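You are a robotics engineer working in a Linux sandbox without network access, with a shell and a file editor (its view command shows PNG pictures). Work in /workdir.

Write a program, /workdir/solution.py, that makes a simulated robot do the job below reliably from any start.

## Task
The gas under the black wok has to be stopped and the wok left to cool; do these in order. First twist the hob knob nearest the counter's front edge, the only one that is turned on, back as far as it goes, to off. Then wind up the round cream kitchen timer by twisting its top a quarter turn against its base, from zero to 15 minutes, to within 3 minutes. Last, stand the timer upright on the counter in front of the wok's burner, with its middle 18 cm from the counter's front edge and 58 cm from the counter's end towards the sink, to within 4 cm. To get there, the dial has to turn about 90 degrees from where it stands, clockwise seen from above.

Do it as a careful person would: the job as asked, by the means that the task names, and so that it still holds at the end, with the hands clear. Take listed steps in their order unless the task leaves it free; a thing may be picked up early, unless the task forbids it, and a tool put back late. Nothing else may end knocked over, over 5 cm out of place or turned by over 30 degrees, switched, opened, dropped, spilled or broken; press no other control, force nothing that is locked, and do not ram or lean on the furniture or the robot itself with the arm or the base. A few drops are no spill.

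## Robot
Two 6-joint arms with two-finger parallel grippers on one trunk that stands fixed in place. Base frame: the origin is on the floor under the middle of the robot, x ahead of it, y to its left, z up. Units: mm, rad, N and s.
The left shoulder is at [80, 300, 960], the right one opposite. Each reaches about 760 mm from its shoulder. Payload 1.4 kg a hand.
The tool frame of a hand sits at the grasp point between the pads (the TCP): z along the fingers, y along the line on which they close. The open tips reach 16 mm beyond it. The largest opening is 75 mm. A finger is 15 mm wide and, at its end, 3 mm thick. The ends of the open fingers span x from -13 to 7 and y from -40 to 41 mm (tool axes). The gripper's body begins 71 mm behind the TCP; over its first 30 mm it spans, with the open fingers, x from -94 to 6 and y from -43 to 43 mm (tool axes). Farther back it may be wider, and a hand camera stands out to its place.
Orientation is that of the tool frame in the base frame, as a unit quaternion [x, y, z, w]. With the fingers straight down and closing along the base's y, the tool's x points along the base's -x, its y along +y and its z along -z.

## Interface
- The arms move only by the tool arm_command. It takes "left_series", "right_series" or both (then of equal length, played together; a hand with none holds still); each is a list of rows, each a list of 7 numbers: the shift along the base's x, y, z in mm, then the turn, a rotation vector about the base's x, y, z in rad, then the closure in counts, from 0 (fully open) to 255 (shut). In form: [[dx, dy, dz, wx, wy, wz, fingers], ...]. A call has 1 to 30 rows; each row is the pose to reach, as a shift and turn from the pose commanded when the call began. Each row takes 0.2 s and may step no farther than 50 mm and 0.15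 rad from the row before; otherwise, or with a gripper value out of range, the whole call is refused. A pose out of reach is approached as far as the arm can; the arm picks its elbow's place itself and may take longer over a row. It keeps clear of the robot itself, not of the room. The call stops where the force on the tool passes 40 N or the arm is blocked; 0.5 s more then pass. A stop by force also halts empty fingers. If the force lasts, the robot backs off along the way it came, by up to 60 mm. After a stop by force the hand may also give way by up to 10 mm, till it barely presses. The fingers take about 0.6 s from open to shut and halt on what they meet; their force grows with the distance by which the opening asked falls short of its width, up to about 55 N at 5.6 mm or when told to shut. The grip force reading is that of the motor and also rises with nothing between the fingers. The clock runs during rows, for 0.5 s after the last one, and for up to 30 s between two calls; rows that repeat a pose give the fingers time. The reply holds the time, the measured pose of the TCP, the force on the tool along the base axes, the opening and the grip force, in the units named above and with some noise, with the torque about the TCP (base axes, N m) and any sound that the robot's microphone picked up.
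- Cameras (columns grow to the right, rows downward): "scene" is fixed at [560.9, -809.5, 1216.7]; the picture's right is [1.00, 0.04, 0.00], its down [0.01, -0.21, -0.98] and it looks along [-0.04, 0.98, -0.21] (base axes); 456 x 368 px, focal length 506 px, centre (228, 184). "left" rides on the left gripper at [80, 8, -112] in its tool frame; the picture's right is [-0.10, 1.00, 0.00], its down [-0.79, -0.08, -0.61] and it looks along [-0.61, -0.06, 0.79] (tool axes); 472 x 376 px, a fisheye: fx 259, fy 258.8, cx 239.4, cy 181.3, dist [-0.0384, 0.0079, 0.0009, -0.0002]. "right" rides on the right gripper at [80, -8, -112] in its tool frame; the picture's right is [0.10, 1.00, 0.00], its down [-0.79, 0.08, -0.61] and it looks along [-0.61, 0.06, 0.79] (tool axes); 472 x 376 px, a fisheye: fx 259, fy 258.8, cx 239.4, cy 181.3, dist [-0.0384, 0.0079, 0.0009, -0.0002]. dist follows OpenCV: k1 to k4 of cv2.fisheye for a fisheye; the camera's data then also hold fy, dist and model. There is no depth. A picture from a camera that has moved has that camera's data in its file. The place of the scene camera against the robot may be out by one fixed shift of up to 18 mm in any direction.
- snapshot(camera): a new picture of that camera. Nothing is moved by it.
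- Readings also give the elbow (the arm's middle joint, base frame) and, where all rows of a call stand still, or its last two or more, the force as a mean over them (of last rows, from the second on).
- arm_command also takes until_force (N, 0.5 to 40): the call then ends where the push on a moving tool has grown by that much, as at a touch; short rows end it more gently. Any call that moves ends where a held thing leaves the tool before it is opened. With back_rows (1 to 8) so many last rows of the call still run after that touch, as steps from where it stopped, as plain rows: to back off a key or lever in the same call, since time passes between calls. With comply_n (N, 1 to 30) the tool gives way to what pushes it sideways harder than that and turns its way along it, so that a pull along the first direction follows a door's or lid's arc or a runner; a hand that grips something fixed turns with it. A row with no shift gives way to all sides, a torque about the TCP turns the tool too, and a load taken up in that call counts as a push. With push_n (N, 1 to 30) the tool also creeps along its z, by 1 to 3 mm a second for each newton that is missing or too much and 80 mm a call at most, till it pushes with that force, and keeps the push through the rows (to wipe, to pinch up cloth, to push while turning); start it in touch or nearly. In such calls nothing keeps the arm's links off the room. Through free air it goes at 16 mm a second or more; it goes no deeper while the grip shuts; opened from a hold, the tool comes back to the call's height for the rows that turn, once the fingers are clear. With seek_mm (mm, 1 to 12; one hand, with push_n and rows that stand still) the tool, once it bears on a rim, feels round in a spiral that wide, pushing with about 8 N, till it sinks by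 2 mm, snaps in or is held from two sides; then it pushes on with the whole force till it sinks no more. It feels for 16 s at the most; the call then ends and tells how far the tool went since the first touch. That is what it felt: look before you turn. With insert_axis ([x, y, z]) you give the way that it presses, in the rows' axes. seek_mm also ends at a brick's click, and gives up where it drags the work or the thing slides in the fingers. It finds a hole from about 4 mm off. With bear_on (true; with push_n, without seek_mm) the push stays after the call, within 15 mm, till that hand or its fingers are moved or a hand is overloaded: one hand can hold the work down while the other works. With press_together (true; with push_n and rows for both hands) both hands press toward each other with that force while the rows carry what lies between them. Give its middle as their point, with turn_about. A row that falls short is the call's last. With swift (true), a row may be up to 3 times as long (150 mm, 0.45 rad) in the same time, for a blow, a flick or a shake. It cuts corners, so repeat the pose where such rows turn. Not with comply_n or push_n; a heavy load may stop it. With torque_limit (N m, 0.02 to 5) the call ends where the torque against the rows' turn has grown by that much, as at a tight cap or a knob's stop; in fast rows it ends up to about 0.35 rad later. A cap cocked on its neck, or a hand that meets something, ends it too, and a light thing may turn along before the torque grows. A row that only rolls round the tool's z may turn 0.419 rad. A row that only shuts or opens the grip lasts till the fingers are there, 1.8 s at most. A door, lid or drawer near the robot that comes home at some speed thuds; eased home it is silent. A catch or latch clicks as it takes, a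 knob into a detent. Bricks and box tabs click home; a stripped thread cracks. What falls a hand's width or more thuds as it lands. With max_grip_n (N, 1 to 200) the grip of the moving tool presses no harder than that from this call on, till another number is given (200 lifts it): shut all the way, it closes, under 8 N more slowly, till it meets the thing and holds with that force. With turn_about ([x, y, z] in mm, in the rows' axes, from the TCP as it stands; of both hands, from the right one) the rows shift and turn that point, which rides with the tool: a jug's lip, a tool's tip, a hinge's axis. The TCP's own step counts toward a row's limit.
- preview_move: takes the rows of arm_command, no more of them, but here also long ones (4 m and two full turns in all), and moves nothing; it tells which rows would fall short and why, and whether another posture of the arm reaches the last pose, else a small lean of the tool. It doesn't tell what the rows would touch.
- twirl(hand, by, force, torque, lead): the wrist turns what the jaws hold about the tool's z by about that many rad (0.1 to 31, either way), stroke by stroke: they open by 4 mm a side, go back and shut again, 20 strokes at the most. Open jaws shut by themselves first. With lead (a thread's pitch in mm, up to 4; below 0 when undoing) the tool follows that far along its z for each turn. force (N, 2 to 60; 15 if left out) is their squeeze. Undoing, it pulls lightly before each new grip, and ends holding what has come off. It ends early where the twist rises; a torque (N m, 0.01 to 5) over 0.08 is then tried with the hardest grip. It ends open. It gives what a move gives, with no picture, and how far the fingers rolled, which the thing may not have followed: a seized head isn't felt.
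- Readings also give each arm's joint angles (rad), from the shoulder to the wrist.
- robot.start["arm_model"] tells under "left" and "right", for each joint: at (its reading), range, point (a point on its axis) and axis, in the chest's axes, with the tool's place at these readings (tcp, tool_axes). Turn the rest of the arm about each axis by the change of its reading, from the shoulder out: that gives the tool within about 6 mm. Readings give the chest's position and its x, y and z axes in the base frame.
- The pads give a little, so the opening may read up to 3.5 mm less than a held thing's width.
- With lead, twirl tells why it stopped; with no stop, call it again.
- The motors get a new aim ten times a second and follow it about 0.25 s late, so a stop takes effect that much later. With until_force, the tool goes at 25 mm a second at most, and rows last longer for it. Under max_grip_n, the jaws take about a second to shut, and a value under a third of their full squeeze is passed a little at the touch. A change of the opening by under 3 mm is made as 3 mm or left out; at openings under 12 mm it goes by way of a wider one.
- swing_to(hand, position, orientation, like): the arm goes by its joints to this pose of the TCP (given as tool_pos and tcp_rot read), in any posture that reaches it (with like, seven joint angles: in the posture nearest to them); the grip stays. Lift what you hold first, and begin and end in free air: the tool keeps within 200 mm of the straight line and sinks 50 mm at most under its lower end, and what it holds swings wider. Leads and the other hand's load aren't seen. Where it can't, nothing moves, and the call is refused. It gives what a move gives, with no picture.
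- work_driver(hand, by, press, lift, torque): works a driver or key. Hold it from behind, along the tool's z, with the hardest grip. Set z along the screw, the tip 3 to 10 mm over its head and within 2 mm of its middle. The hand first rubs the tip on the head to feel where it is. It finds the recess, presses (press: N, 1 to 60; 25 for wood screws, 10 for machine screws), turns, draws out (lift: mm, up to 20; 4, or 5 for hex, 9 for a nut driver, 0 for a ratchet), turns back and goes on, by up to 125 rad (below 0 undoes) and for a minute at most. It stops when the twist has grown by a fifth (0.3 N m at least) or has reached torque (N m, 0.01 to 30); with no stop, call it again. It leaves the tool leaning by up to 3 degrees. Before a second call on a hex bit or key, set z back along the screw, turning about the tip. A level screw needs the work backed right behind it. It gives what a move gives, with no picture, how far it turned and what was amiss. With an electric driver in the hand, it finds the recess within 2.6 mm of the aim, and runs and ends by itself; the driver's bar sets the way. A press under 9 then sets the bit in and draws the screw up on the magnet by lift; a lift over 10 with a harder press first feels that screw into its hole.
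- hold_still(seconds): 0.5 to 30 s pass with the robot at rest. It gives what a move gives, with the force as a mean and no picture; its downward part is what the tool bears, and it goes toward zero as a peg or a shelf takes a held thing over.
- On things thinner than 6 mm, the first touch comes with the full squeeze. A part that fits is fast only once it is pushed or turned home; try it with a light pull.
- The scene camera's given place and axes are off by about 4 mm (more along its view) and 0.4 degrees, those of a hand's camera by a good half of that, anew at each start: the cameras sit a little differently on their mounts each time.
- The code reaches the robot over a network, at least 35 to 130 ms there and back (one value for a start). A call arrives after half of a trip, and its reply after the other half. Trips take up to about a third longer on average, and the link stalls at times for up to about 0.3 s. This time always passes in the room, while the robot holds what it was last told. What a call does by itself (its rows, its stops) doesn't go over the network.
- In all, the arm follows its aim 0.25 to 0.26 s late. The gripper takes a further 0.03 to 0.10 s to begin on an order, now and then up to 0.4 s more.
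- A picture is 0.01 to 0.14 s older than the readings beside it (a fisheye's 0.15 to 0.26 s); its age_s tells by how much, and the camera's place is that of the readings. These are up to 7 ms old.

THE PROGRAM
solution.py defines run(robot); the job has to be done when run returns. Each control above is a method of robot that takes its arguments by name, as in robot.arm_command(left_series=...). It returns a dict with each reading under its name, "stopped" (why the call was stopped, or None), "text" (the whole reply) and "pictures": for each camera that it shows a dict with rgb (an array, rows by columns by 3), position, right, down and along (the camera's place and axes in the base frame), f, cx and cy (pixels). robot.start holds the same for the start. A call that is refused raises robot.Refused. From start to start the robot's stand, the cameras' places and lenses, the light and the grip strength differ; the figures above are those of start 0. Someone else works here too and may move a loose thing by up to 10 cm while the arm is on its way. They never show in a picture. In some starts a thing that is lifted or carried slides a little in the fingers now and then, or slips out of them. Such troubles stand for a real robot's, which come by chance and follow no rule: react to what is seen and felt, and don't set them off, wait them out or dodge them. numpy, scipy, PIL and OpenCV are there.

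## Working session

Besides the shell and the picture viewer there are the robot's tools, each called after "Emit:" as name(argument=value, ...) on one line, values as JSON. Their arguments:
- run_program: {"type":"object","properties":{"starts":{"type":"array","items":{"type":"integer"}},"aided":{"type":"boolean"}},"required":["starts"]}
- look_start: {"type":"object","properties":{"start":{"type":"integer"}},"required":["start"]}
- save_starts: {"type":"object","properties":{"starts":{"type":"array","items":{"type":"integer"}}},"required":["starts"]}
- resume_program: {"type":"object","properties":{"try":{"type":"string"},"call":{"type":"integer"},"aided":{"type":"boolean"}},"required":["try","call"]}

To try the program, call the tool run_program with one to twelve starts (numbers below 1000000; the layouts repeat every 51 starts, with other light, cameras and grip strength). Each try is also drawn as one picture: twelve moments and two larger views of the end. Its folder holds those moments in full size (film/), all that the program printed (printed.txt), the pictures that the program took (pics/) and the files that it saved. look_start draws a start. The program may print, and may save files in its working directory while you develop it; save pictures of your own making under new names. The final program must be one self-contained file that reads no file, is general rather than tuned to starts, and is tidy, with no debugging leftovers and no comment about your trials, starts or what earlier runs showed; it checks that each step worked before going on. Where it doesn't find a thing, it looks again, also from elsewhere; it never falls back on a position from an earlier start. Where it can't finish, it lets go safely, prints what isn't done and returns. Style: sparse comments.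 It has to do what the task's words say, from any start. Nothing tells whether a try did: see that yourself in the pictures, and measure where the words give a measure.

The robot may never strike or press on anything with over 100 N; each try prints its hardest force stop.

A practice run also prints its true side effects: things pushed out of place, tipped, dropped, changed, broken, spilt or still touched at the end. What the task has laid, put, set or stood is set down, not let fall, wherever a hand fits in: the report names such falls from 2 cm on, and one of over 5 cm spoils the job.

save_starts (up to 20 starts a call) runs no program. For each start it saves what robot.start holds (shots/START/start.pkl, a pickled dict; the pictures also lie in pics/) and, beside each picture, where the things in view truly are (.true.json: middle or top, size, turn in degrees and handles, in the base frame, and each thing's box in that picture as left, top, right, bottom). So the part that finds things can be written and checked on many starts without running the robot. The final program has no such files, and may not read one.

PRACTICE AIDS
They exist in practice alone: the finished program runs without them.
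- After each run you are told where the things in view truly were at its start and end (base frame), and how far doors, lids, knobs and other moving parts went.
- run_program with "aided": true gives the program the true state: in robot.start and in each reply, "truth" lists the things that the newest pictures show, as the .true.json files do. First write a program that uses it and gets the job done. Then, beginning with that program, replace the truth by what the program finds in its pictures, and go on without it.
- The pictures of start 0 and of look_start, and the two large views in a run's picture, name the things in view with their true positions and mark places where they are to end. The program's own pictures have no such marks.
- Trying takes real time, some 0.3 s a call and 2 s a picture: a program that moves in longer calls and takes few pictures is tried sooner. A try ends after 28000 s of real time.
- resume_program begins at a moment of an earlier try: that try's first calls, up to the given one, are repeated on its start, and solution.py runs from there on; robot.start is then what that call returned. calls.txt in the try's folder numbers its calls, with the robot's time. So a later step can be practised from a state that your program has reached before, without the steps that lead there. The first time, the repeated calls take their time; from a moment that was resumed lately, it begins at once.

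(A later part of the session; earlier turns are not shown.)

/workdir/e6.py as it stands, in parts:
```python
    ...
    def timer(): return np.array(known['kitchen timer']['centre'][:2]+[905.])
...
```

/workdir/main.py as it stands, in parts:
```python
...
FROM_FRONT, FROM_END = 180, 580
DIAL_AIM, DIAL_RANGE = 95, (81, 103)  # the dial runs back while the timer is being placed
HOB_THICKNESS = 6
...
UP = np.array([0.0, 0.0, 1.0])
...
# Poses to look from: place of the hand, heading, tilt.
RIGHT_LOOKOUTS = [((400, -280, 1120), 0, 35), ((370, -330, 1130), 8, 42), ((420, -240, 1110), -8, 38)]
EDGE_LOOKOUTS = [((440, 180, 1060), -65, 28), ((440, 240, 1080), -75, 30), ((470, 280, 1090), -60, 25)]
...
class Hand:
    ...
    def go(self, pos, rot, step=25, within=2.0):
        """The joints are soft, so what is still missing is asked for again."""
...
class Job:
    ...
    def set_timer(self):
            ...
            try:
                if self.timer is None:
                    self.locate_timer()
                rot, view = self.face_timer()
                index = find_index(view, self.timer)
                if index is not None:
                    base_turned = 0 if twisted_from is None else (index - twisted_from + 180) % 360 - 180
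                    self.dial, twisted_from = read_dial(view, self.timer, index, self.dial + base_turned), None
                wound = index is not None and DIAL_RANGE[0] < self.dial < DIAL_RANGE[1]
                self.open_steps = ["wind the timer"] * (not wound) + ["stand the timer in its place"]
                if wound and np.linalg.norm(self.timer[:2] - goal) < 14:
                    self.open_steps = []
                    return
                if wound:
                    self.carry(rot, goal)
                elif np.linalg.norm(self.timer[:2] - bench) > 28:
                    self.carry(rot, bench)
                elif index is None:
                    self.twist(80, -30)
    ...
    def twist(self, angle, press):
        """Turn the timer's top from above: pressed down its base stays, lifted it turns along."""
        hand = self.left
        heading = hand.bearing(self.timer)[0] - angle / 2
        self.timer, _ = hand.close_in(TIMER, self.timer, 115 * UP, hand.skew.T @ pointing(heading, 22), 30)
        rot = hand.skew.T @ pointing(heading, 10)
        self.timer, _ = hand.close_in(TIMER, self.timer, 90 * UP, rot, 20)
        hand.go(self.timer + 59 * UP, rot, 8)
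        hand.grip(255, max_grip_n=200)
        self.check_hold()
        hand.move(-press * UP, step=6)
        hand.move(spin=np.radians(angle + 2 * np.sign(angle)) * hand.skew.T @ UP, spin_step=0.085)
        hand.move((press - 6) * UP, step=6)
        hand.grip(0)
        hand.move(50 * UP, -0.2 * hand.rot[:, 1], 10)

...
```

```bash
cd /workdir && for s in 6 9 10; do echo $s; grep -A300 '== twist' runs/018_start$s/detail.txt | grep -v skew | grep -B3 -A9 -m1 ' 255 ->' | cut -c1-130; grep -E 'read_dial|find_index|find_border' runs/018_start$s/detail.txt | tr -d '\n'; echo; done
```

```text
6
    search 1.81 [451.4 235.3 905.8] | 1.81 [451.2 235.4 906.4] | 0.56 [460.9 241.2 913. ] | 0.43 [455.  229.7 904.3]
  t145 l [  1.7   1.9 -32.8] [-0.  -0.4 -0.1] 0 -> [448.8, 235.0, 964.9] F [4.7, -2.1, -0.2] w 75.0 
  t146 l [ 2.6  0.3 -0.1] [-0.  -0.6 -0.2] 0 -> [451.2, 234.9, 965.1] F [3.2, -0.9, 0.4] w 75.0 
  t147 l [0 0 0] [0. 0. 0.] 255 -> [451.6, 234.4, 965.3] F [3.7, -0.7, 0.1] w 61.0 
  t149 l [ -0.  -0. -38.] [0. 0. 0.] 255 -> [449.3, 235.3, 964.3] F [1.5, -0.5, 17.8] w 61.0 
  t154 l [0. 0. 0.] [  6.5  -2.2 -91.7] 255 -> [447.5, 232.3, 962.6] F [-5.3, 0.8, 13.0] w 61.0 
  t156 l [ 0.  0. 32.] [0. 0. 0.] 255 -> [448.8, 234.5, 965.2] F [-6.4, 0.8, 0.7] w 61.0 
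  t157 l [0 0 0] [0. 0. 0.] 0 -> [449.2, 236.1, 965.2] F [-3.6, 0.4, -0.3] w 75.0 
  t159 l [ 0.  0. 50.] [-9.3 -6.7 -0.1] 0 -> [451.3, 236.4, 1006.3] F [-3.5, -0.9, -3.1] w 75.0 
== face_timer
  t161 l [-97.5  11.3  18.9] [-13.9 -21.6  47. ] 0 -> [354.4, 247.8, 1030.0] F [3.1, 1.5, 2.3] w 75.0 
  t162 l [-0.6 -0.1 -4.8] [-0.5  0.8  0.2] 0 -> [353.2, 247.4, 1027.1] F [1.7, 0.3, 1.9] w 75.0 
SNAP 20 left ([450.0, 239.0, 922.0], -90.0, 0) 92.9 0.5
    find_border -352.13467737617856    find_border None    find_border -351.65278757136434    find_border 354.09736082975    find_border 360.40440473958427    find_index 178.398306513769    read_dial 2.0    find_index 183.64203422432985    read_dial 5.0    find_index 178.97736881531324    read_dial 93.5    find_index 179.03412905202492    read_dial 90.5
9
    search 2.02 [438.2 232.8 901.3] | 2.02 [438.1 232.7 901.5] | 0.59 [448.2 238.4 907.2] | 0.50 [462.2 254.  870. ]
  t153 l [ -2.3  -1.5 -29.5] [-0.2 -0.2 -0.2] 0 -> [439.2, 233.5, 956.1] F [5.3, -0.7, 2.5] w 75.0 
  t154 l [-1.  -0.7  4.2] [-0.2 -0.8  0.2] 0 -> [439.2, 233.2, 959.5] F [6.6, -1.7, 2.0] w 75.0 
  t155 l [0 0 0] [0. 0. 0.] 255 -> [439.4, 232.8, 959.5] F [4.3, -1.1, -0.2] w 60.8 
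  t157 l [ -0.  -0. -38.] [0. 0. 0.] 255 -> [436.6, 232.5, 959.0] F [-0.4, -0.3, 14.6] w 60.8 
  t162 l [0. 0. 0.] [  0.8  -2.3 -89. ] 255 -> [437.9, 227.9, 958.2] F [-0.9, -0.1, 14.8] w 60.8 
  t164 l [ 0.  0. 32.] [0. 0. 0.] 255 -> [439.3, 226.9, 959.7] F [-4.8, 1.2, 0.5] w 60.8 
  t165 l [0 0 0] [0. 0. 0.] 0 -> [439.6, 229.3, 959.3] F [0.0, 0.7, 0.8] w 74.8 
  t167 l [ 0.  0. 50.] [-9.3 -6.7 -0.1] 0 -> [437.7, 231.9, 1000.7] F [1.1, -0.9, 0.3] w 74.8 
== face_timer
  t169 l [-91.1  17.8  25.8] [-15.2 -21.4  45.4] 0 -> [347.3, 249.7, 1033.7] F [1.4, 1.1, 2.3] w 74.8 
  t170 l [-0.7 -0.  -7.2] [-0.5  0.9 -0. ] 0 -> [345.8, 249.9, 1026.8] F [1.1, -0.4, 1.4] w 74.8 
SNAP 19 left ([441.0, 228.0, 922.0], -96.0, 0) 86.0 0.2
    find_border -356.43038496609404    find_border None    find_border -353.28155500363687    find_border 358.6009079541172    find_border 360.67950604120205    find_index 177.526393836756    read_dial 2.0    find_index 180.90954978848944    read_dial 8.0    find_index 173.35944431061395    read_dial 86.5    find_index 173.60559547767753    read_dial 86.0
10
SNAP 19 left ([398.0, 182.0, 922.0], -90.0, 0) 0.0 0.4
    search 1.87 [397.7 178.5 907.4] | 1.31 [402.4 180.5 894.9] | 0.96 [428.8 186.6 877.2] | 0.33 [384.7 159.4 931.1]
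  t164 l [ -0.2  -0.4 -34.6] [-0.  -0.3  0.3] 0 -> [398.7, 178.3, 967.6] F [1.7, -0.1, 1.4] w 75.0 
  t165 l [0 0 0] [0. 0. 0.] 255 -> [398.7, 178.2, 966.2] F [-0.8, -0.2, -1.0] w 60.5 
  t168 l [ -0.  -0. -38.] [0. 0. 0.] 255 -> [397.1, 179.0, 965.2] F [0.9, -0.6, 20.1] w 60.5 
  t172 l [0. 0. 0.] [  4.2   1.6 -94.9] 255 -> [399.1, 177.1, 965.2] F [-0.1, 1.7, 18.7] w 60.5 
  t174 l [ 0.  0. 32.] [0. 0. 0.] 255 -> [401.1, 176.9, 967.1] F [-4.9, 1.8, -0.5] w 60.5 
  t176 l [0 0 0] [0. 0. 0.] 0 -> [399.2, 177.9, 963.8] F [-3.1, 1.7, -0.9] w 74.5 
  t178 l [ 0.  0. 50.] [-10.6  -4.4  -0.6] 0 -> [398.0, 178.7, 1006.1] F [0.9, -0.9, -0.3] w 74.5 
== face_timer
  t180 l [-90.5  30.1  24.4] [-19.3 -18.9  46. ] 0 -> [307.1, 209.4, 1035.0] F [0.1, 0.4, -1.0] w 74.5 
  t181 l [ 0.4 -0.6 -4.5] [-0.2  0.4  0.2] 0 -> [307.6, 208.9, 1031.1] F [2.0, 0.2, 2.1] w 74.5 
SNAP 20 left ([400.0, 181.0, 922.0], -92.0, 0) 91.3 0.4
    find_border -399.46719940688104    find_border -403.2785599725055    find_border 301.3559648782909    find_border 314.9923892833634    find_index 179.4129262856006    read_dial 1.0    find_index 181.0794147160716    read_dial 2.0    find_index 179.46645658605672    read_dial 92.0    find_index 176.35307677706126    read_dial 91.0
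```

```bash
cd /workdir && python - <<'EOF'
s=open('main.py').read()
def rep(a,b):
    global s
    assert s.count(a)==1,a
    s=s.replace(a,b)
rep("DIAL_AIM, DIAL_RANGE = 95, (81, 103)  # the dial runs back while the timer is being placed","DIAL_AIM, DIAL_RANGE = 97, (80, 103)  # the dial runs back while the timer is being placed")
rep("[((400, -280, 1120), 0, 35), ((370, -330, 1130), 8, 42), ((420, -240, 1110), -8, 38)]","[((400, -280, 1120), 0, 35), ((420, -240, 1110), -8, 38), ((370, -310, 1130), 8, 42)]")
rep('''                wound = index is not None and DIAL_RANGE[0] < self.dial < DIAL_RANGE[1]
''','''                placed = np.linalg.norm(self.timer[:2] - goal) < 14
                wound = index is not None and DIAL_RANGE[0] + (0 if placed else 4) < self.dial < DIAL_RANGE[1]
''')
rep("if wound and np.linalg.norm(self.timer[:2] - goal) < 14:","if wound and placed:")
rep("hand.go(self.timer + 59 * UP, rot, 8)","hand.go(self.timer + 61 * UP, rot, 8)")
open('main.py','w').write(s)
EOF
cat main.py dev.py > solution.py
cat > sm.py <<'EOF'
import sys,glob,re
for d in sorted(glob.glob('runs/%s_*'%sys.argv[1])):
    t=open(d+'/detail.txt').read()
    steps=[l.split()[1] for l in t.split('\n') if l.startswith('== ') and l.split()[1] not in('ferry','set_down','face_timer','withdraw','measure_counter')]
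    print(d[5:],' '.join(s[:6] for s in steps),'| B',[None if x=='None' else round(float(x)) for x in re.findall(r'find_border (\S+)',t)],'| D',re.findall(r'read_dial (\S+)',t),'| minscore',min(float(x) for x in re.findall(r'search (\S+)',t) or [0]), open(d+'/printed.txt').read().replace('\n',' / ')[:200].replace('Gas off; the timer stands in its place and shows','OK'))
EOF
```

```text
(no output)
```

Emit:
run_program(starts=[101,102,103,104,105,106,107,108,109,110], aided=true)

```text
start 101: the program ran to its end; ended at 203 s after 139 calls; force stops 0; side effects: none; picture: runs/019_start101/film.png
truly, at the start (base frame, mm): hob front left knob middle [655.0, -205.0, 925.0], turned to 90.0 degrees (shut 0.0, open 160.0); dial middle [490.0, 0.0, 953.0], turned to 0.0 degrees (shut 0.0, open 355.0); kitchen timer middle [490.0, 0.0, 922.0], turned -90.0 degrees; counter before the hob top [430.0, 130.0, 905.0], turned -90.0 degrees; trivet middle [425.0, -170.0, 914.0], turned -90.0 degrees; tongs middle [736.0, -290.0, 920.0], turned 0.0 degrees; dish cloth middle [790.0, -450.0, 913.0], its own corners [[713.0, -526.0, 915.0], [720.0, -527.0, 918.0], [719.0, -522.0, 919.0], [716.0, -519.0, 920.0]], 27% lying open; store cupboard drawer middle [552.0, 628.0, 779.0], slid to -0.0 (shut 0.0, open 475.0); hob back left knob middle [775.0, -205.0, 925.0], turned to 0.0 degrees (shut 0.0, open 160.0); right pan cupboard door middle [354.0, -165.0, 511.0], turned to 0.0 degrees (shut 0.0, open 108.0)
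truly, at the end (base frame, mm): hob front left knob middle [655.0, -205.0, 925.0], turned to -0.0 degrees (shut 0.0, open 160.0); dial middle [504.0, 225.0, 953.0], turned to 92.4 degrees (shut 0.0, open 355.0); kitchen timer middle [504.0, 225.0, 922.0], turned -83.0 degrees; counter before the hob top [430.0, 130.0, 905.0], turned -90.0 degrees; trivet middle [425.0, -170.0, 914.0], turned -90.0 degrees; wok middle [675.0, 145.0, 1020.0], turned -122.0 degrees
truly, parts that move: hob front left knob turns from 0 (shut) to 160 (open) degrees: 90 at the start, 0 to 90.3 on the way, -0 at the end; dial turns from 0 (shut) to 355 (open) degrees: 0 at the start, 0 to 95.7 on the way, 92.4 at the end; store cupboard drawer slides from 0 (shut) to 475 (open) mm: -0 at the start, -0 to -0 on the way, -0 at the end; hob back left knob turns from 0 (shut) to 160 (open) degrees: 0 at the start, 0 to 0 on the way, 0 at the end; right pan cupboard door turns from 0 (shut) to 108 (open) degrees: 0 at the start, 0 to 0 on the way, 0 at the end; hob back right knob turns from 0 (shut) to 160 (open) degrees: 0 at the start, 0 to 0 on the way, 0 at the end; hob front right knob turns from 0 (shut) to 160 (open) degrees: 0 at the start, 0 to 0 on the way, 0 at the end; left pan cupboard door turns from 0 (shut) to 108 (open) degrees: 0 at the start, 0 to 0 on the way, 0 at the end
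Gas off; the timer stands in its place and shows 15.9 minutes.

start 102: the program ran to its end; ended at 251 s after 183 calls; force stops 0; side effects: none; picture: runs/019_start102/film.png
truly, at the start (base frame, mm): hob front left knob middle [705.0, -205.0, 925.0], turned to 90.0 degrees (shut 0.0, open 160.0); dial middle [540.0, 0.0, 953.0], turned to 0.0 degrees (shut 0.0, open 355.0); kitchen timer middle [540.0, 0.0, 922.0], turned -90.0 degrees; counter before the hob top [480.0, 130.0, 905.0], turned -90.0 degrees; trivet middle [475.0, -170.0, 914.0], turned -90.0 degrees; right pan cupboard door middle [404.0, -165.0, 511.0], turned to 0.0 degrees (shut 0.0, open 108.0); left pan cupboard door middle [404.0, 163.0, 511.0], turned to 0.0 degrees (shut 0.0, open 108.0)
truly, at the end (base frame, mm): hob front left knob middle [705.0, -205.0, 925.0], turned to 0.4 degrees (shut 0.0, open 160.0); dial middle [536.0, 231.0, 953.0], turned to 82.0 degrees (shut 0.0, open 355.0); kitchen timer middle [536.0, 231.0, 922.0], turned -131.0 degrees; counter before the hob top [480.0, 130.0, 905.0], turned -90.0 degrees; trivet middle [475.0, -170.0, 914.0], turned -90.0 degrees; wok middle [725.0, 145.0, 1020.0], turned -122.0 degrees
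truly, parts that move: hob front left knob turns from 0 (shut) to 160 (open) degrees: 90 at the start, 0 to 90.1 on the way, 0.4 at the end; dial turns from 0 (shut) to 355 (open) degrees: 0 at the start, 0 to 95.3 on the way, 82 at the end; right pan cupboard door turns from 0 (shut) to 108 (open) degrees: 0 at the start, 0 to 0 on the way, 0 at the end; left pan cupboard door turns from 0 (shut) to 108 (open) degrees: 0 at the start, 0 to 0 on the way, 0 at the end; hob back left knob turns from 0 (shut) to 160 (open) degrees: 0 at the start, 0 to 0 on the way, 0 at the end; hob back right knob turns from 0 (shut) to 160 (open) degrees: 0 at the start, 0 to 0 on the way, 0 at the end; hob front right knob turns from 0 (shut) to 160 (open) degrees: 0 at the start, 0 to 0 on the way, 0 at the end; store cupboard drawer slides from 0 (shut) to 475 (open) mm: -0 at the start, -0 to -0 on the way, -0 at the end
Gas off; the timer stands in its place and shows 13.8 minutes.

start 103: the program ran to its end; ended at 181 s after 128 calls; force stops 0; side effects: none; picture: runs/019_start103/film.png
truly, at the start (base frame, mm): hob front left knob middle [655.0, -255.0, 925.0], turned to 90.0 degrees (shut 0.0, open 160.0); dial middle [490.0, -50.0, 953.0], turned to 0.0 degrees (shut 0.0, open 355.0); kitchen timer middle [490.0, -50.0, 922.0], turned -90.0 degrees; counter before the hob top [430.0, 80.0, 905.0], turned -90.0 degrees; trivet middle [425.0, -220.0, 914.0], turned -90.0 degrees; wok middle [675.0, 95.0, 1020.0], turned -122.0 degrees; store cupboard drawer middle [552.0, 578.0, 779.0], slid to -0.0 (shut 0.0, open 475.0)
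truly, at the end (base frame, mm): hob front left knob middle [655.0, -255.0, 925.0], turned to 0.6 degrees (shut 0.0, open 160.0); dial middle [505.0, 186.0, 953.0], turned to 93.8 degrees (shut 0.0, open 355.0); kitchen timer middle [505.0, 186.0, 922.0], turned -90.0 degrees; counter before the hob top [430.0, 80.0, 905.0], turned -90.0 degrees; trivet middle [425.0, -220.0, 914.0], turned -90.0 degrees; wok middle [675.0, 95.0, 1020.0], turned -122.0 degrees; store cupboard drawer middle [552.0, 578.0, 779.0], slid to -0.0 (shut 0.0, open 475.0); tongs middle [736.0, -340.0, 920.0], turned 0.0 degrees; kitchen scale tare button middle [627.0, 611.0, 924.0], slid to -0.0 (shut 0.0, open 2.0)
truly, parts that move: hob front left knob turns from 0 (shut) to 160 (open) degrees: 90 at the start, 0 to 90.7 on the way, 0.6 at the end; dial turns from 0 (shut) to 355 (open) degrees: 0 at the start, 0 to 96.8 on the way, 93.8 at the end; store cupboard drawer slides from 0 (shut) to 475 (open) mm: -0 at the start, -0 to -0 on the way, -0 at the end; hob back left knob turns from 0 (shut) to 160 (open) degrees: 0 at the start, 0 to 0 on the way, 0 at the end; hob back right knob turns from 0 (shut) to 160 (open) degrees: 0 at the start, 0 to 0 on the way, 0 at the end; hob front right knob turns from 0 (shut) to 160 (open) degrees: 0 at the start, 0 to 0 on the way, 0 at the end; left pan cupboard door turns from 0 (shut) to 108 (open) degrees: 0 at the start, 0 to 0 on the way, 0 at the end; kitchen scale tare button slides from 0 (shut) to 2 (open) mm: -0 at the start, -0 to -0 on the way, -0 at the end
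Gas off; the timer stands in its place and shows 16.1 minutes.

start 104: the program ran to its end; ended at 196 s after 132 calls; force stops 0; side effects: none; picture: runs/019_start104/film.png
truly, at the start (base frame, mm): hob front left knob middle [655.0, -205.0, 925.0], turned to 90.0 degrees (shut 0.0, open 160.0); dial middle [490.0, 0.0, 953.0], turned to 0.0 degrees (shut 0.0, open 355.0); kitchen timer middle [490.0, 0.0, 922.0], turned -90.0 degrees; counter before the hob top [430.0, 130.0, 905.0], turned -90.0 degrees; trivet middle [425.0, -170.0, 914.0], turned -90.0 degrees; tongs middle [736.0, -290.0, 920.0], turned 0.0 degrees; dish cloth middle [790.0, -450.0, 913.0], its own corners [[713.0, -526.0, 915.0], [720.0, -527.0, 918.0], [719.0, -522.0, 919.0], [716.0, -519.0, 920.0]], 27% lying open; store cupboard drawer middle [552.0, 628.0, 779.0], slid to -0.0 (shut 0.0, open 475.0)
truly, at the end (base frame, mm): hob front left knob middle [655.0, -205.0, 925.0], turned to -0.0 degrees (shut 0.0, open 160.0); dial middle [498.0, 229.0, 953.0], turned to 93.6 degrees (shut 0.0, open 355.0); kitchen timer middle [498.0, 229.0, 922.0], turned -90.0 degrees; counter before the hob top [430.0, 130.0, 905.0], turned -90.0 degrees; trivet middle [425.0, -170.0, 914.0], turned -90.0 degrees; wok middle [675.0, 145.0, 1020.0], turned -122.0 degrees
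truly, parts that move: hob front left knob turns from 0 (shut) to 160 (open) degrees: 90 at the start, 0 to 90 on the way, -0 at the end; dial turns from 0 (shut) to 355 (open) degrees: 0 at the start, 0 to 97.1 on the way, 93.6 at the end; store cupboard drawer slides from 0 (shut) to 475 (open) mm: -0 at the start, -0 to -0 on the way, -0 at the end; hob back left knob turns from 0 (shut) to 160 (open) degrees: 0 at the start, 0 to 0 on the way, 0 at the end; hob back right knob turns from 0 (shut) to 160 (open) degrees: 0 at the start, 0 to 0 on the way, 0 at the end; hob front right knob turns from 0 (shut) to 160 (open) degrees: 0 at the start, 0 to 0 on the way, 0 at the end; left pan cupboard door turns from 0 (shut) to 108 (open) degrees: 0 at the start, 0 to 0 on the way, 0 at the end; kitchen scale tare button slides from 0 (shut) to 2 (open) mm: -0 at the start, -0 to -0 on the way, -0 at the end
Gas off; the timer stands in its place and shows 15.9 minutes.

start 105: the program ran to its end; ended at 195 s after 126 calls; force stops 0; side effects: none; picture: runs/019_start105/film.png
truly, at the start (base frame, mm): hob front left knob middle [705.0, -205.0, 925.0], turned to 90.0 degrees (shut 0.0, open 160.0); dial middle [540.0, 0.0, 953.0], turned to 0.0 degrees (shut 0.0, open 355.0); kitchen timer middle [540.0, 0.0, 922.0], turned -90.0 degrees; counter before the hob top [480.0, 130.0, 905.0], turned -90.0 degrees; trivet middle [475.0, -170.0, 914.0], turned -90.0 degrees; right pan cupboard door middle [404.0, -165.0, 511.0], turned to 0.0 degrees (shut 0.0, open 108.0); left pan cupboard door middle [404.0, 163.0, 511.0], turned to 0.0 degrees (shut 0.0, open 108.0)
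truly, at the end (base frame, mm): hob front left knob middle [705.0, -205.0, 925.0], turned to 0.4 degrees (shut 0.0, open 160.0); dial middle [536.0, 230.0, 953.0], turned to 87.4 degrees (shut 0.0, open 355.0); kitchen timer middle [536.0, 230.0, 922.0], turned -95.0 degrees; counter before the hob top [480.0, 130.0, 905.0], turned -90.0 degrees; trivet middle [475.0, -170.0, 914.0], turned -90.0 degrees; wok middle [725.0, 145.0, 1020.0], turned -122.0 degrees
truly, parts that move: hob front left knob turns from 0 (shut) to 160 (open) degrees: 90 at the start, 0 to 90.1 on the way, 0.4 at the end; dial turns from 0 (shut) to 355 (open) degrees: 0 at the start, 0 to 90.7 on the way, 87.4 at the end; right pan cupboard door turns from 0 (shut) to 108 (open) degrees: 0 at the start, 0 to 0 on the way, 0 at the end; left pan cupboard door turns from 0 (shut) to 108 (open) degrees: 0 at the start, 0 to 0 on the way, 0 at the end; hob back left knob turns from 0 (shut) to 160 (open) degrees: 0 at the start, 0 to 0 on the way, 0 at the end; hob back right knob turns from 0 (shut) to 160 (open) degrees: 0 at the start, 0 to 0 on the way, 0 at the end; hob front right knob turns from 0 (shut) to 160 (open) degrees: 0 at the start, 0 to 0 on the way, 0 at the end; store cupboard drawer slides from 0 (shut) to 475 (open) mm: -0 at the start, -0 to -0 on the way, -0 at the end
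Gas off; the timer stands in its place and shows 14.8 minutes.

start 106: the program ran to its end; ended at 185 s after 132 calls; force stops 0; side effects: none; picture: runs/019_start106/film.png
truly, at the start (base frame, mm): hob front left knob middle [655.0, -255.0, 925.0], turned to 90.0 degrees (shut 0.0, open 160.0); dial middle [490.0, -50.0, 953.0], turned to 0.0 degrees (shut 0.0, open 355.0); kitchen timer middle [490.0, -50.0, 922.0], turned -90.0 degrees; counter before the hob top [430.0, 80.0, 905.0], turned -90.0 degrees; trivet middle [425.0, -220.0, 914.0], turned -90.0 degrees; wok middle [675.0, 95.0, 1020.0], turned -122.0 degrees
truly, at the end (base frame, mm): hob front left knob middle [655.0, -255.0, 925.0], turned to -0.0 degrees (shut 0.0, open 160.0); dial middle [495.0, 173.0, 953.0], turned to 93.0 degrees (shut 0.0, open 355.0); kitchen timer middle [495.0, 173.0, 922.0], turned -92.0 degrees; counter before the hob top [430.0, 80.0, 905.0], turned -90.0 degrees; trivet middle [425.0, -220.0, 914.0], turned -90.0 degrees; wok middle [675.0, 95.0, 1020.0], turned -122.0 degrees; tongs middle [736.0, -340.0, 920.0], turned 0.0 degrees
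truly, parts that move: hob front left knob turns from 0 (shut) to 160 (open) degrees: 90 at the start, 0 to 90.4 on the way, -0 at the end; dial turns from 0 (shut) to 355 (open) degrees: 0 at the start, 0 to 96.1 on the way, 93 at the end; store cupboard drawer slides from 0 (shut) to 475 (open) mm: -0 at the start, -0 to -0 on the way, -0 at the end; hob back left knob turns from 0 (shut) to 160 (open) degrees: 0 at the start, 0 to 0 on the way, 0 at the end; hob back right knob turns from 0 (shut) to 160 (open) degrees: 0 at the start, 0 to 0 on the way, 0 at the end; hob front right knob turns from 0 (shut) to 160 (open) degrees: 0 at the start, 0 to 0 on the way, 0 at the end; left pan cupboard door turns from 0 (shut) to 108 (open) degrees: 0 at the start, 0 to 0 on the way, 0 at the end
Gas off; the timer stands in its place and shows 16.1 minutes.

start 107: the program ran to its end; ended at 222 s after 165 calls; force stops 0; side effects: none; picture: runs/019_start107/film.png
truly, at the start (base frame, mm): hob front left knob middle [655.0, -205.0, 925.0], turned to 90.0 degrees (shut 0.0, open 160.0); dial middle [490.0, 0.0, 953.0], turned to 0.0 degrees (shut 0.0, open 355.0); kitchen timer middle [490.0, 0.0, 922.0], turned -90.0 degrees; counter before the hob top [430.0, 130.0, 905.0], turned -90.0 degrees; trivet middle [425.0, -170.0, 914.0], turned -90.0 degrees; tongs middle [736.0, -290.0, 920.0], turned 0.0 degrees; dish cloth middle [790.0, -450.0, 913.0], its own corners [[713.0, -526.0, 915.0], [720.0, -527.0, 918.0], [719.0, -522.0, 919.0], [716.0, -519.0, 920.0]], 27% lying open; store cupboard drawer middle [552.0, 628.0, 779.0], slid to -0.0 (shut 0.0, open 475.0); right pan cupboard door middle [354.0, -165.0, 511.0], turned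 to 0.0 degrees (shut 0.0, open 108.0)
truly, at the end (base frame, mm): hob front left knob middle [655.0, -205.0, 925.0], turned to 0.5 degrees (shut 0.0, open 160.0); dial middle [489.0, 224.0, 953.0], turned to 89.4 degrees (shut 0.0, open 355.0); kitchen timer middle [489.0, 224.0, 922.0], turned -122.0 degrees; counter before the hob top [430.0, 130.0, 905.0], turned -90.0 degrees; trivet middle [425.0, -170.0, 914.0], turned -90.0 degrees; wok middle [675.0, 145.0, 1020.0], turned -122.0 degrees
truly, parts that move: hob front left knob turns from 0 (shut) to 160 (open) degrees: 90 at the start, 0 to 90 on the way, 0.5 at the end; dial turns from 0 (shut) to 355 (open) degrees: 0 at the start, 0 to 93.1 on the way, 89.4 at the end; store cupboard drawer slides from 0 (shut) to 475 (open) mm: -0 at the start, -0 to -0 on the way, -0 at the end; right pan cupboard door turns from 0 (shut) to 108 (open) degrees: 0 at the start, 0 to 0 on the way, 0 at the end; hob back left knob turns from 0 (shut) to 160 (open) degrees: 0 at the start, 0 to 0 on the way, 0 at the end; kitchen scale tare button slides from 0 (shut) to 2 (open) mm: -0 at the start, -0 to -0 on the way, -0 at the end; hob back right knob turns from 0 (shut) to 160 (open) degrees: 0 at the start, 0 to 0 on the way, 0 at the end; hob front right knob turns from 0 (shut) to 160 (open) degrees: 0 at the start, 0 to 0 on the way, 0 at the end
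Gas off; the timer stands in its place and shows 15.0 minutes.

start 108: the program ran to its end; ended at 195 s after 131 calls; force stops 0; side effects: none; picture: runs/019_start108/film.png
truly, at the start (base frame, mm): hob front left knob middle [705.0, -205.0, 925.0], turned to 90.0 degrees (shut 0.0, open 160.0); dial middle [540.0, 0.0, 953.0], turned to 0.0 degrees (shut 0.0, open 355.0); kitchen timer middle [540.0, 0.0, 922.0], turned -90.0 degrees; counter before the hob top [480.0, 130.0, 905.0], turned -90.0 degrees; trivet middle [475.0, -170.0, 914.0], turned -90.0 degrees; right pan cupboard door middle [404.0, -165.0, 511.0], turned to 0.0 degrees (shut 0.0, open 108.0); left pan cupboard door middle [404.0, 163.0, 511.0], turned to 0.0 degrees (shut 0.0, open 108.0)
truly, at the end (base frame, mm): hob front left knob middle [705.0, -205.0, 925.0], turned to 0.4 degrees (shut 0.0, open 160.0); dial middle [540.0, 229.0, 953.0], turned to 91.6 degrees (shut 0.0, open 355.0); kitchen timer middle [540.0, 229.0, 922.0], turned -92.0 degrees; counter before the hob top [480.0, 130.0, 905.0], turned -90.0 degrees; trivet middle [475.0, -170.0, 914.0], turned -90.0 degrees; wok middle [725.0, 145.0, 1020.0], turned -122.0 degrees
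truly, parts that move: hob front left knob turns from 0 (shut) to 160 (open) degrees: 90 at the start, 0 to 90.2 on the way, 0.4 at the end; dial turns from 0 (shut) to 355 (open) degrees: 0 at the start, 0 to 95.6 on the way, 91.6 at the end; right pan cupboard door turns from 0 (shut) to 108 (open) degrees: 0 at the start, 0 to 0 on the way, 0 at the end; left pan cupboard door turns from 0 (shut) to 108 (open) degrees: 0 at the start, 0 to 0 on the way, 0 at the end; hob back left knob turns from 0 (shut) to 160 (open) degrees: 0 at the start, 0 to 0 on the way, 0 at the end; hob back right knob turns from 0 (shut) to 160 (open) degrees: 0 at the start, 0 to 0 on the way, 0 at the end; hob front right knob turns from 0 (shut) to 160 (open) degrees: 0 at the start, 0 to 0 on the way, 0 at the end; store cupboard drawer slides from 0 (shut) to 475 (open) mm: -0 at the start, -0 to -0 on the way, -0 at the end
Gas off; the timer stands in its place and shows 15.6 minutes.

start 109: the program ran to its end; ended at 227 s after 160 calls; force stops 0; side effects: none; picture: runs/019_start109/film.png
truly, at the start (base frame, mm): hob front left knob middle [655.0, -255.0, 925.0], turned to 90.0 degrees (shut 0.0, open 160.0); dial middle [490.0, -50.0, 953.0], turned to 0.0 degrees (shut 0.0, open 355.0); kitchen timer middle [490.0, -50.0, 922.0], turned -90.0 degrees; counter before the hob top [430.0, 80.0, 905.0], turned -90.0 degrees; trivet middle [425.0, -220.0, 914.0], turned -90.0 degrees; wok middle [675.0, 95.0, 1020.0], turned -122.0 degrees
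truly, at the end (base frame, mm): hob front left knob middle [655.0, -255.0, 925.0], turned to 0.1 degrees (shut 0.0, open 160.0); dial middle [491.0, 176.0, 953.0], turned to 88.9 degrees (shut 0.0, open 355.0); kitchen timer middle [491.0, 176.0, 922.0], turned -86.0 degrees; counter before the hob top [430.0, 80.0, 905.0], turned -90.0 degrees; trivet middle [425.0, -220.0, 914.0], turned -90.0 degrees; wok middle [675.0, 95.0, 1020.0], turned -122.0 degrees; tongs middle [736.0, -340.0, 920.0], turned 0.0 degrees
truly, parts that move: hob front left knob turns from 0 (shut) to 160 (open) degrees: 90 at the start, 0 to 90.4 on the way, 0.1 at the end; dial turns from 0 (shut) to 355 (open) degrees: 0 at the start, 0 to 94.3 on the way, 88.9 at the end; store cupboard drawer slides from 0 (shut) to 475 (open) mm: -0 at the start, -0 to -0 on the way, -0 at the end; hob back left knob turns from 0 (shut) to 160 (open) degrees: 0 at the start, 0 to 0 on the way, 0 at the end; hob back right knob turns from 0 (shut) to 160 (open) degrees: 0 at the start, 0 to 0 on the way, 0 at the end; hob front right knob turns from 0 (shut) to 160 (open) degrees: 0 at the start, 0 to 0 on the way, 0 at the end; left pan cupboard door turns from 0 (shut) to 108 (open) degrees: 0 at the start, 0 to 0 on the way, 0 at the end
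timer: the left hand was held up
Gas off; the timer stands in its place and shows 15.2 minutes.

start 110: the program ran to its end; ended at 272 s after 209 calls; force stops 0; side effects: none; picture: runs/019_start110/film.png
truly, at the start (base frame, mm): hob front left knob middle [655.0, -205.0, 925.0], turned to 90.0 degrees (shut 0.0, open 160.0); dial middle [490.0, 0.0, 953.0], turned to 0.0 degrees (shut 0.0, open 355.0); kitchen timer middle [490.0, 0.0, 922.0], turned -90.0 degrees; counter before the hob top [430.0, 130.0, 905.0], turned -90.0 degrees; trivet middle [425.0, -170.0, 914.0], turned -90.0 degrees; tongs middle [736.0, -290.0, 920.0], turned 0.0 degrees; dish cloth middle [790.0, -450.0, 913.0], its own corners [[713.0, -526.0, 915.0], [720.0, -527.0, 918.0], [719.0, -522.0, 919.0], [716.0, -519.0, 920.0]], 27% lying open; store cupboard drawer middle [552.0, 628.0, 779.0], slid to -0.0 (shut 0.0, open 475.0); right pan cupboard door middle [354.0, -165.0, 511.0], turned to 0.0 degrees (shut 0.0, open 108.0)
truly, at the end (base frame, mm): hob front left knob middle [655.0, -205.0, 925.0], turned to 0.0 degrees (shut 0.0, open 160.0); dial middle [483.0, 232.0, 953.0], turned to 157.7 degrees (shut 0.0, open 355.0); kitchen timer middle [483.0, 232.0, 922.0], turned -77.0 degrees; counter before the hob top [430.0, 130.0, 905.0], turned -90.0 degrees; trivet middle [425.0, -170.0, 914.0], turned -90.0 degrees; wok middle [675.0, 145.0, 1020.0], turned -122.0 degrees
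truly, parts that move: hob front left knob turns from 0 (shut) to 160 (open) degrees: 90 at the start, 0 to 90.7 on the way, 0 at the end; dial turns from 0 (shut) to 355 (open) degrees: 0 at the start, 0 to 159.1 on the way, 157.7 at the end; store cupboard drawer slides from 0 (shut) to 475 (open) mm: -0 at the start, -0 to -0 on the way, -0 at the end; right pan cupboard door turns from 0 (shut) to 108 (open) degrees: 0 at the start, 0 to 0 on the way, 0 at the end; hob back left knob turns from 0 (shut) to 160 (open) degrees: 0 at the start, 0 to 0 on the way, 0 at the end; kitchen scale tare button slides from 0 (shut) to 2 (open) mm: -0 at the start, -0 to -0 on the way, -0 at the end; hob back right knob turns from 0 (shut) to 160 (open) degrees: 0 at the start, 0 to 0 on the way, 0 at the end; hob front right knob turns from 0 (shut) to 160 (open) degrees: 0 at the start, 0 to 0 on the way, 0 at the end
Gas off; the timer stands in its place and shows 16.3 minutes.
```

```bash
cd /workdir && python sm.py 019; for s in 110 102 107; do echo == $s; grep -A400 '== locate_timer' runs/019_start$s/detail.txt | grep -E 'SNAP|read_dial|find_index|== (twist|carry)' | cut -c1-100 | awk '/SNAP/{s=$0;next} /find_index/{printf "%s idx %.0f", s, $2; next} {print}'; done
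```

```text
019_start101 view_k turn_k view_k locate carry twist carry | B [-354, -350, 324, 314] | D ['2.0', '2.5', '94.5', '95.5'] | minscore 0.96 OK 15.9 minutes. / 
019_start102 view_k turn_k view_k locate carry twist twist carry carry | B [-350, -346, 355, 359] | D ['1.5', '1.5', '68.5', '94.0', '85.0', '82.5'] | minscore 1.16 OK 13.8 minutes. / 
019_start103 view_k turn_k view_k locate carry twist carry | B [-399, -394, 323, 323] | D ['1.5', '2.0', '97.5', '96.5'] | minscore 1.24 OK 16.1 minutes. / 
019_start104 view_k turn_k view_k locate carry twist carry | B [-352, -352, 317, 314] | D ['1.5', '1.5', '97.5', '95.5'] | minscore 1.21 OK 15.9 minutes. / 
019_start105 view_k turn_k view_k locate carry twist carry | B [-353, -350, 358, 359] | D ['0.5', '2.0', '90.5', '88.5'] | minscore 1.02 OK 14.8 minutes. / 
019_start106 view_k turn_k view_k locate carry twist carry | B [-404, -403, 315, 319] | D ['2.0', '1.0', '97.0', '96.5'] | minscore 1.05 OK 16.1 minutes. / 
019_start107 view_k turn_k view_k locate carry twist twist carry | B [-355, -354, 304, 304] | D ['2.0', '2.0', '68.5', '91.5', '90.0'] | minscore 1.18 OK 15.0 minutes. / 
019_start108 view_k turn_k view_k locate carry twist carry | B [-354, -353, 354, 358] | D ['2.0', '2.0', '95.0', '93.5'] | minscore 1.04 OK 15.6 minutes. / 
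019_start109 view_k turn_k view_k locate carry twist carry locate carry | B [-401, -403, 316, 313] | D ['2.0', '1.5', '95.0', '92.5', '91.0'] | minscore 1.08 timer: the left hand was held up / OK 15.2 minutes. / 
019_start110 view_k turn_k view_k locate carry twist carry carry twist carry | B [-351, -352, 305, 305] | D ['2.5', '1.5', '90.5', '65.5', '65.0', '94.0', '98.0'] | minscore 0.97 OK 16.3 minutes. / 
== 110
SNAP 14 left ([490.0, 0.0, 922.0], -90.0, 0) 0.0 0.0 idx 180    read_dial 2.5
== carry [395.  228.4]
SNAP 16 left ([393.0, 230.0, 922.0], -90.0, 0) 0.1 0.0 idx 181    read_dial 1.5
== twist -95.5 38
SNAP 22 left ([396.0, 226.0, 922.0], -96.0, 0) 89.8 0.0 idx 174    read_dial 90.5
== carry [485.  228.4]
SNAP 25 left ([476.0, 234.0, 922.0], -78.0, 0) 124.8 0.0 idx 192    read_dial 65.5
== carry [395.  228.4]
SNAP 27 left ([393.0, 231.0, 922.0], -79.0, 0) 123.2 0.0 idx 192    read_dial 65.0
== twist -32.0 38
SNAP 32 left ([395.0, 230.0, 922.0], -80.0, 0) 153.8 0.0 idx 190    read_dial 94.0
== carry [485.  228.4]
SNAP 34 left ([483.0, 232.0, 922.0], -77.0, 0) 158.4 0.0 idx 192    read_dial 98.0
== 102
SNAP 13 left ([540.0, 0.0, 922.0], -90.0, 0) 0.0 0.4 idx 179    read_dial 1.5
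== carry [447.1 232. ]
SNAP 15 left ([449.0, 232.0, 922.0], -94.0, 0) 0.0 0.4 idx 176    read_dial 1.5
== twist -95.5 38
SNAP 20 left ([456.0, 222.0, 922.0], -123.0, 0) 67.8 0.4 idx 146    read_dial 68.5
== twist -28.5 38
SNAP 25 left ([455.0, 222.0, 922.0], -125.0, 0) 93.9 0.4 idx 143    read_dial 94.0
== carry [537.1 232. ]
SNAP 28 left ([549.0, 229.0, 922.0], -131.0, 0) 84.2 0.4 idx 136    read_dial 85.0
== carry [537.1 232. ]
SNAP 30 left ([536.0, 231.0, 922.0], -131.0, 0) 82.7 0.4 idx 138    read_dial 82.5
== 107
SNAP 13 left ([490.0, 0.0, 922.0], -90.0, 0) 0.0 0.5 idx 178    read_dial 2.0
== carry [394.5 225.8]
SNAP 15 left ([393.0, 226.0, 922.0], -90.0, 0) 0.0 0.5 idx 179    read_dial 2.0
== twist -95.0 38
SNAP 20 left ([400.0, 213.0, 922.0], -118.0, 0) 67.8 0.5 idx 152    read_dial 68.5
== twist -28.5 38
SNAP 24 left ([402.0, 211.0, 922.0], -122.0, 0) 91.6 0.5 idx 148    read_dial 91.5
== carry [484.5 225.8]
SNAP 26 left ([489.0, 224.0, 922.0], -122.0, 0) 90.1 0.5 idx 147    read_dial 90.0
```

```bash
cd /workdir && grep -B8 -A22 -E 'stopped|left the|slip' runs/019_start109/detail.txt | grep -v skew| tail -32 | cut -c1-260
```

```text
SNAP 8 right ([490.0, -50.0, 922.0], -90.0, 0) 0.0 0.1
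    find_border -403.01004641841087
  t81 r [-118.2  -98.6  -68.3] [ 1.5 19.1  8.1] 0 -> [304.1, -340.1, 1049.3] F [3.5, 1.1, 2.0] w 74.8 
  t84 l [ 137.1 -121.    30.4] [-16.3 -25.5 -63.6] 0 -> [436.2, 182.9, 1059.5] F [-4.7, 0.7, -3.2] w 75.0 
--
    search 1.91 [404.7 181.8 898.3] | 0.92 [422.5 171.  892.1] | 0.80 [406.1 185.9 898.4] | -0.14 [384.9 190.  877.4]
  t178 l [ 24.4  -8.9 -23.6] [-0.2 -0.3  0.1] 0 -> [403.9, 181.6, 935.6] F [-0.7, 0.5, 1.6] w 75.0 
  t180 l [ 0.8  0.2 -2.8] [ 0.1  0.4 -0.2] 0 -> [405.5, 180.8, 932.9] F [-1.4, -1.1, 0.9] w 75.0 
  t181 l [0 0 0] [0. 0. 0.] 255 -> [406.0, 181.3, 933.2] F [-1.6, -0.2, 0.7] w 60.2 
== ferry [494.1 177.9] 933.2
  t182 l [ 0.  0. 20.] [0.  0.3 0.2] 255 -> [398.3, 184.4, 936.6] F [-0.3, 0.0, -5.5] w 60.2 
  t184 l [ 7.7 -3.1 16.6] [-1.1 -2.6  0.2] 255 -> [404.8, 180.9, 952.2] F [0.1, -0.1, -3.4] w 60.2 
  t185 l [44.6 -1.5 -4. ] [-0.2 -0.8  0.1] 255 -> [455.3, 178.8, 962.7] F [0.1, -1.2, 1.2] w 0.0 stopped in row 4 (left hand): the held thing left the tool; the commanded pose is now the measured one
  t187 l [0 0 0] [0. 0. 0.] 0 -> [455.0, 178.3, 962.6] F [0.7, -0.1, -0.1] w 75.0 
  t189 l [-69.   18.   67.4] [0. 0. 0.] 0 -> [386.8, 198.5, 1025.3] F [-0.8, 2.1, -3.3] w 75.0 
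== locate_timer
  t191 l [-56.8  51.5  64.7] [0.9 8.2 5.8] 0 -> [329.4, 246.1, 1091.2] F [-0.6, -0.4, -2.6] w 75.0 
SNAP 25 left ([421.0, 180.0, 922.0], -86.0, 0) 91.5 0.1
    search 1.90 [429.1 180.7 896.9] | 1.87 [429.6 180.  896.4] | 0.78 [ 586.2 -239.7  904.7] | 0.67 [ 457.8 -154.9  910.8]
== face_timer
  t193 l [ 16.8 -40.  -62.9] [-2.4 -3.  -5.6] 0 -> [346.1, 209.9, 1034.2] F [0.8, 1.0, 2.2] w 75.0 
  t194 l [ 0.1 -3.8 -5.9] [-0.1  0.2 -0.2] 0 -> [346.3, 204.7, 1029.0] F [0.8, 1.3, 1.2] w 75.0 
SNAP 26 left ([421.0, 180.0, 922.0], -86.0, 0) 91.1 0.1
    search 2.09 [429.  180.6 897.6] | 2.07 [428.5 180.9 897.8] | 2.07 [429.7 180.5 897.4] | 0.75 [432.3 172.2 895.2]
  t197 l [ 38.1 -10.5 -44.7] [0.3 0.3 0.2] 0 -> [384.1, 192.9, 984.7] F [-0.8, -1.3, 1.8] w 75.0 
SNAP 27 left ([421.0, 180.0, 922.0], -86.0, 0) 90.9 0.1
    search 2.31 [430.7 180.7 897.9] | 2.05 [436.8 180.  895.5] | 0.52 [454.6 177.5 881.5] | 0.43 [426.5 183.2 868.3]
    find_index 184.80933848483764
    read_dial 92.5
== carry [494.1 177.9]
  t199 l [ 24.3  -5.3 -26.2] [ 0.2 -0.1  0.1] 0 -> [407.8, 188.0, 958.6] F [0.1, -0.5, 1.4] w 75.0 
SNAP 28 left ([421.0, 180.0, 922.0], -86.0, 0) 90.7 0.1
```

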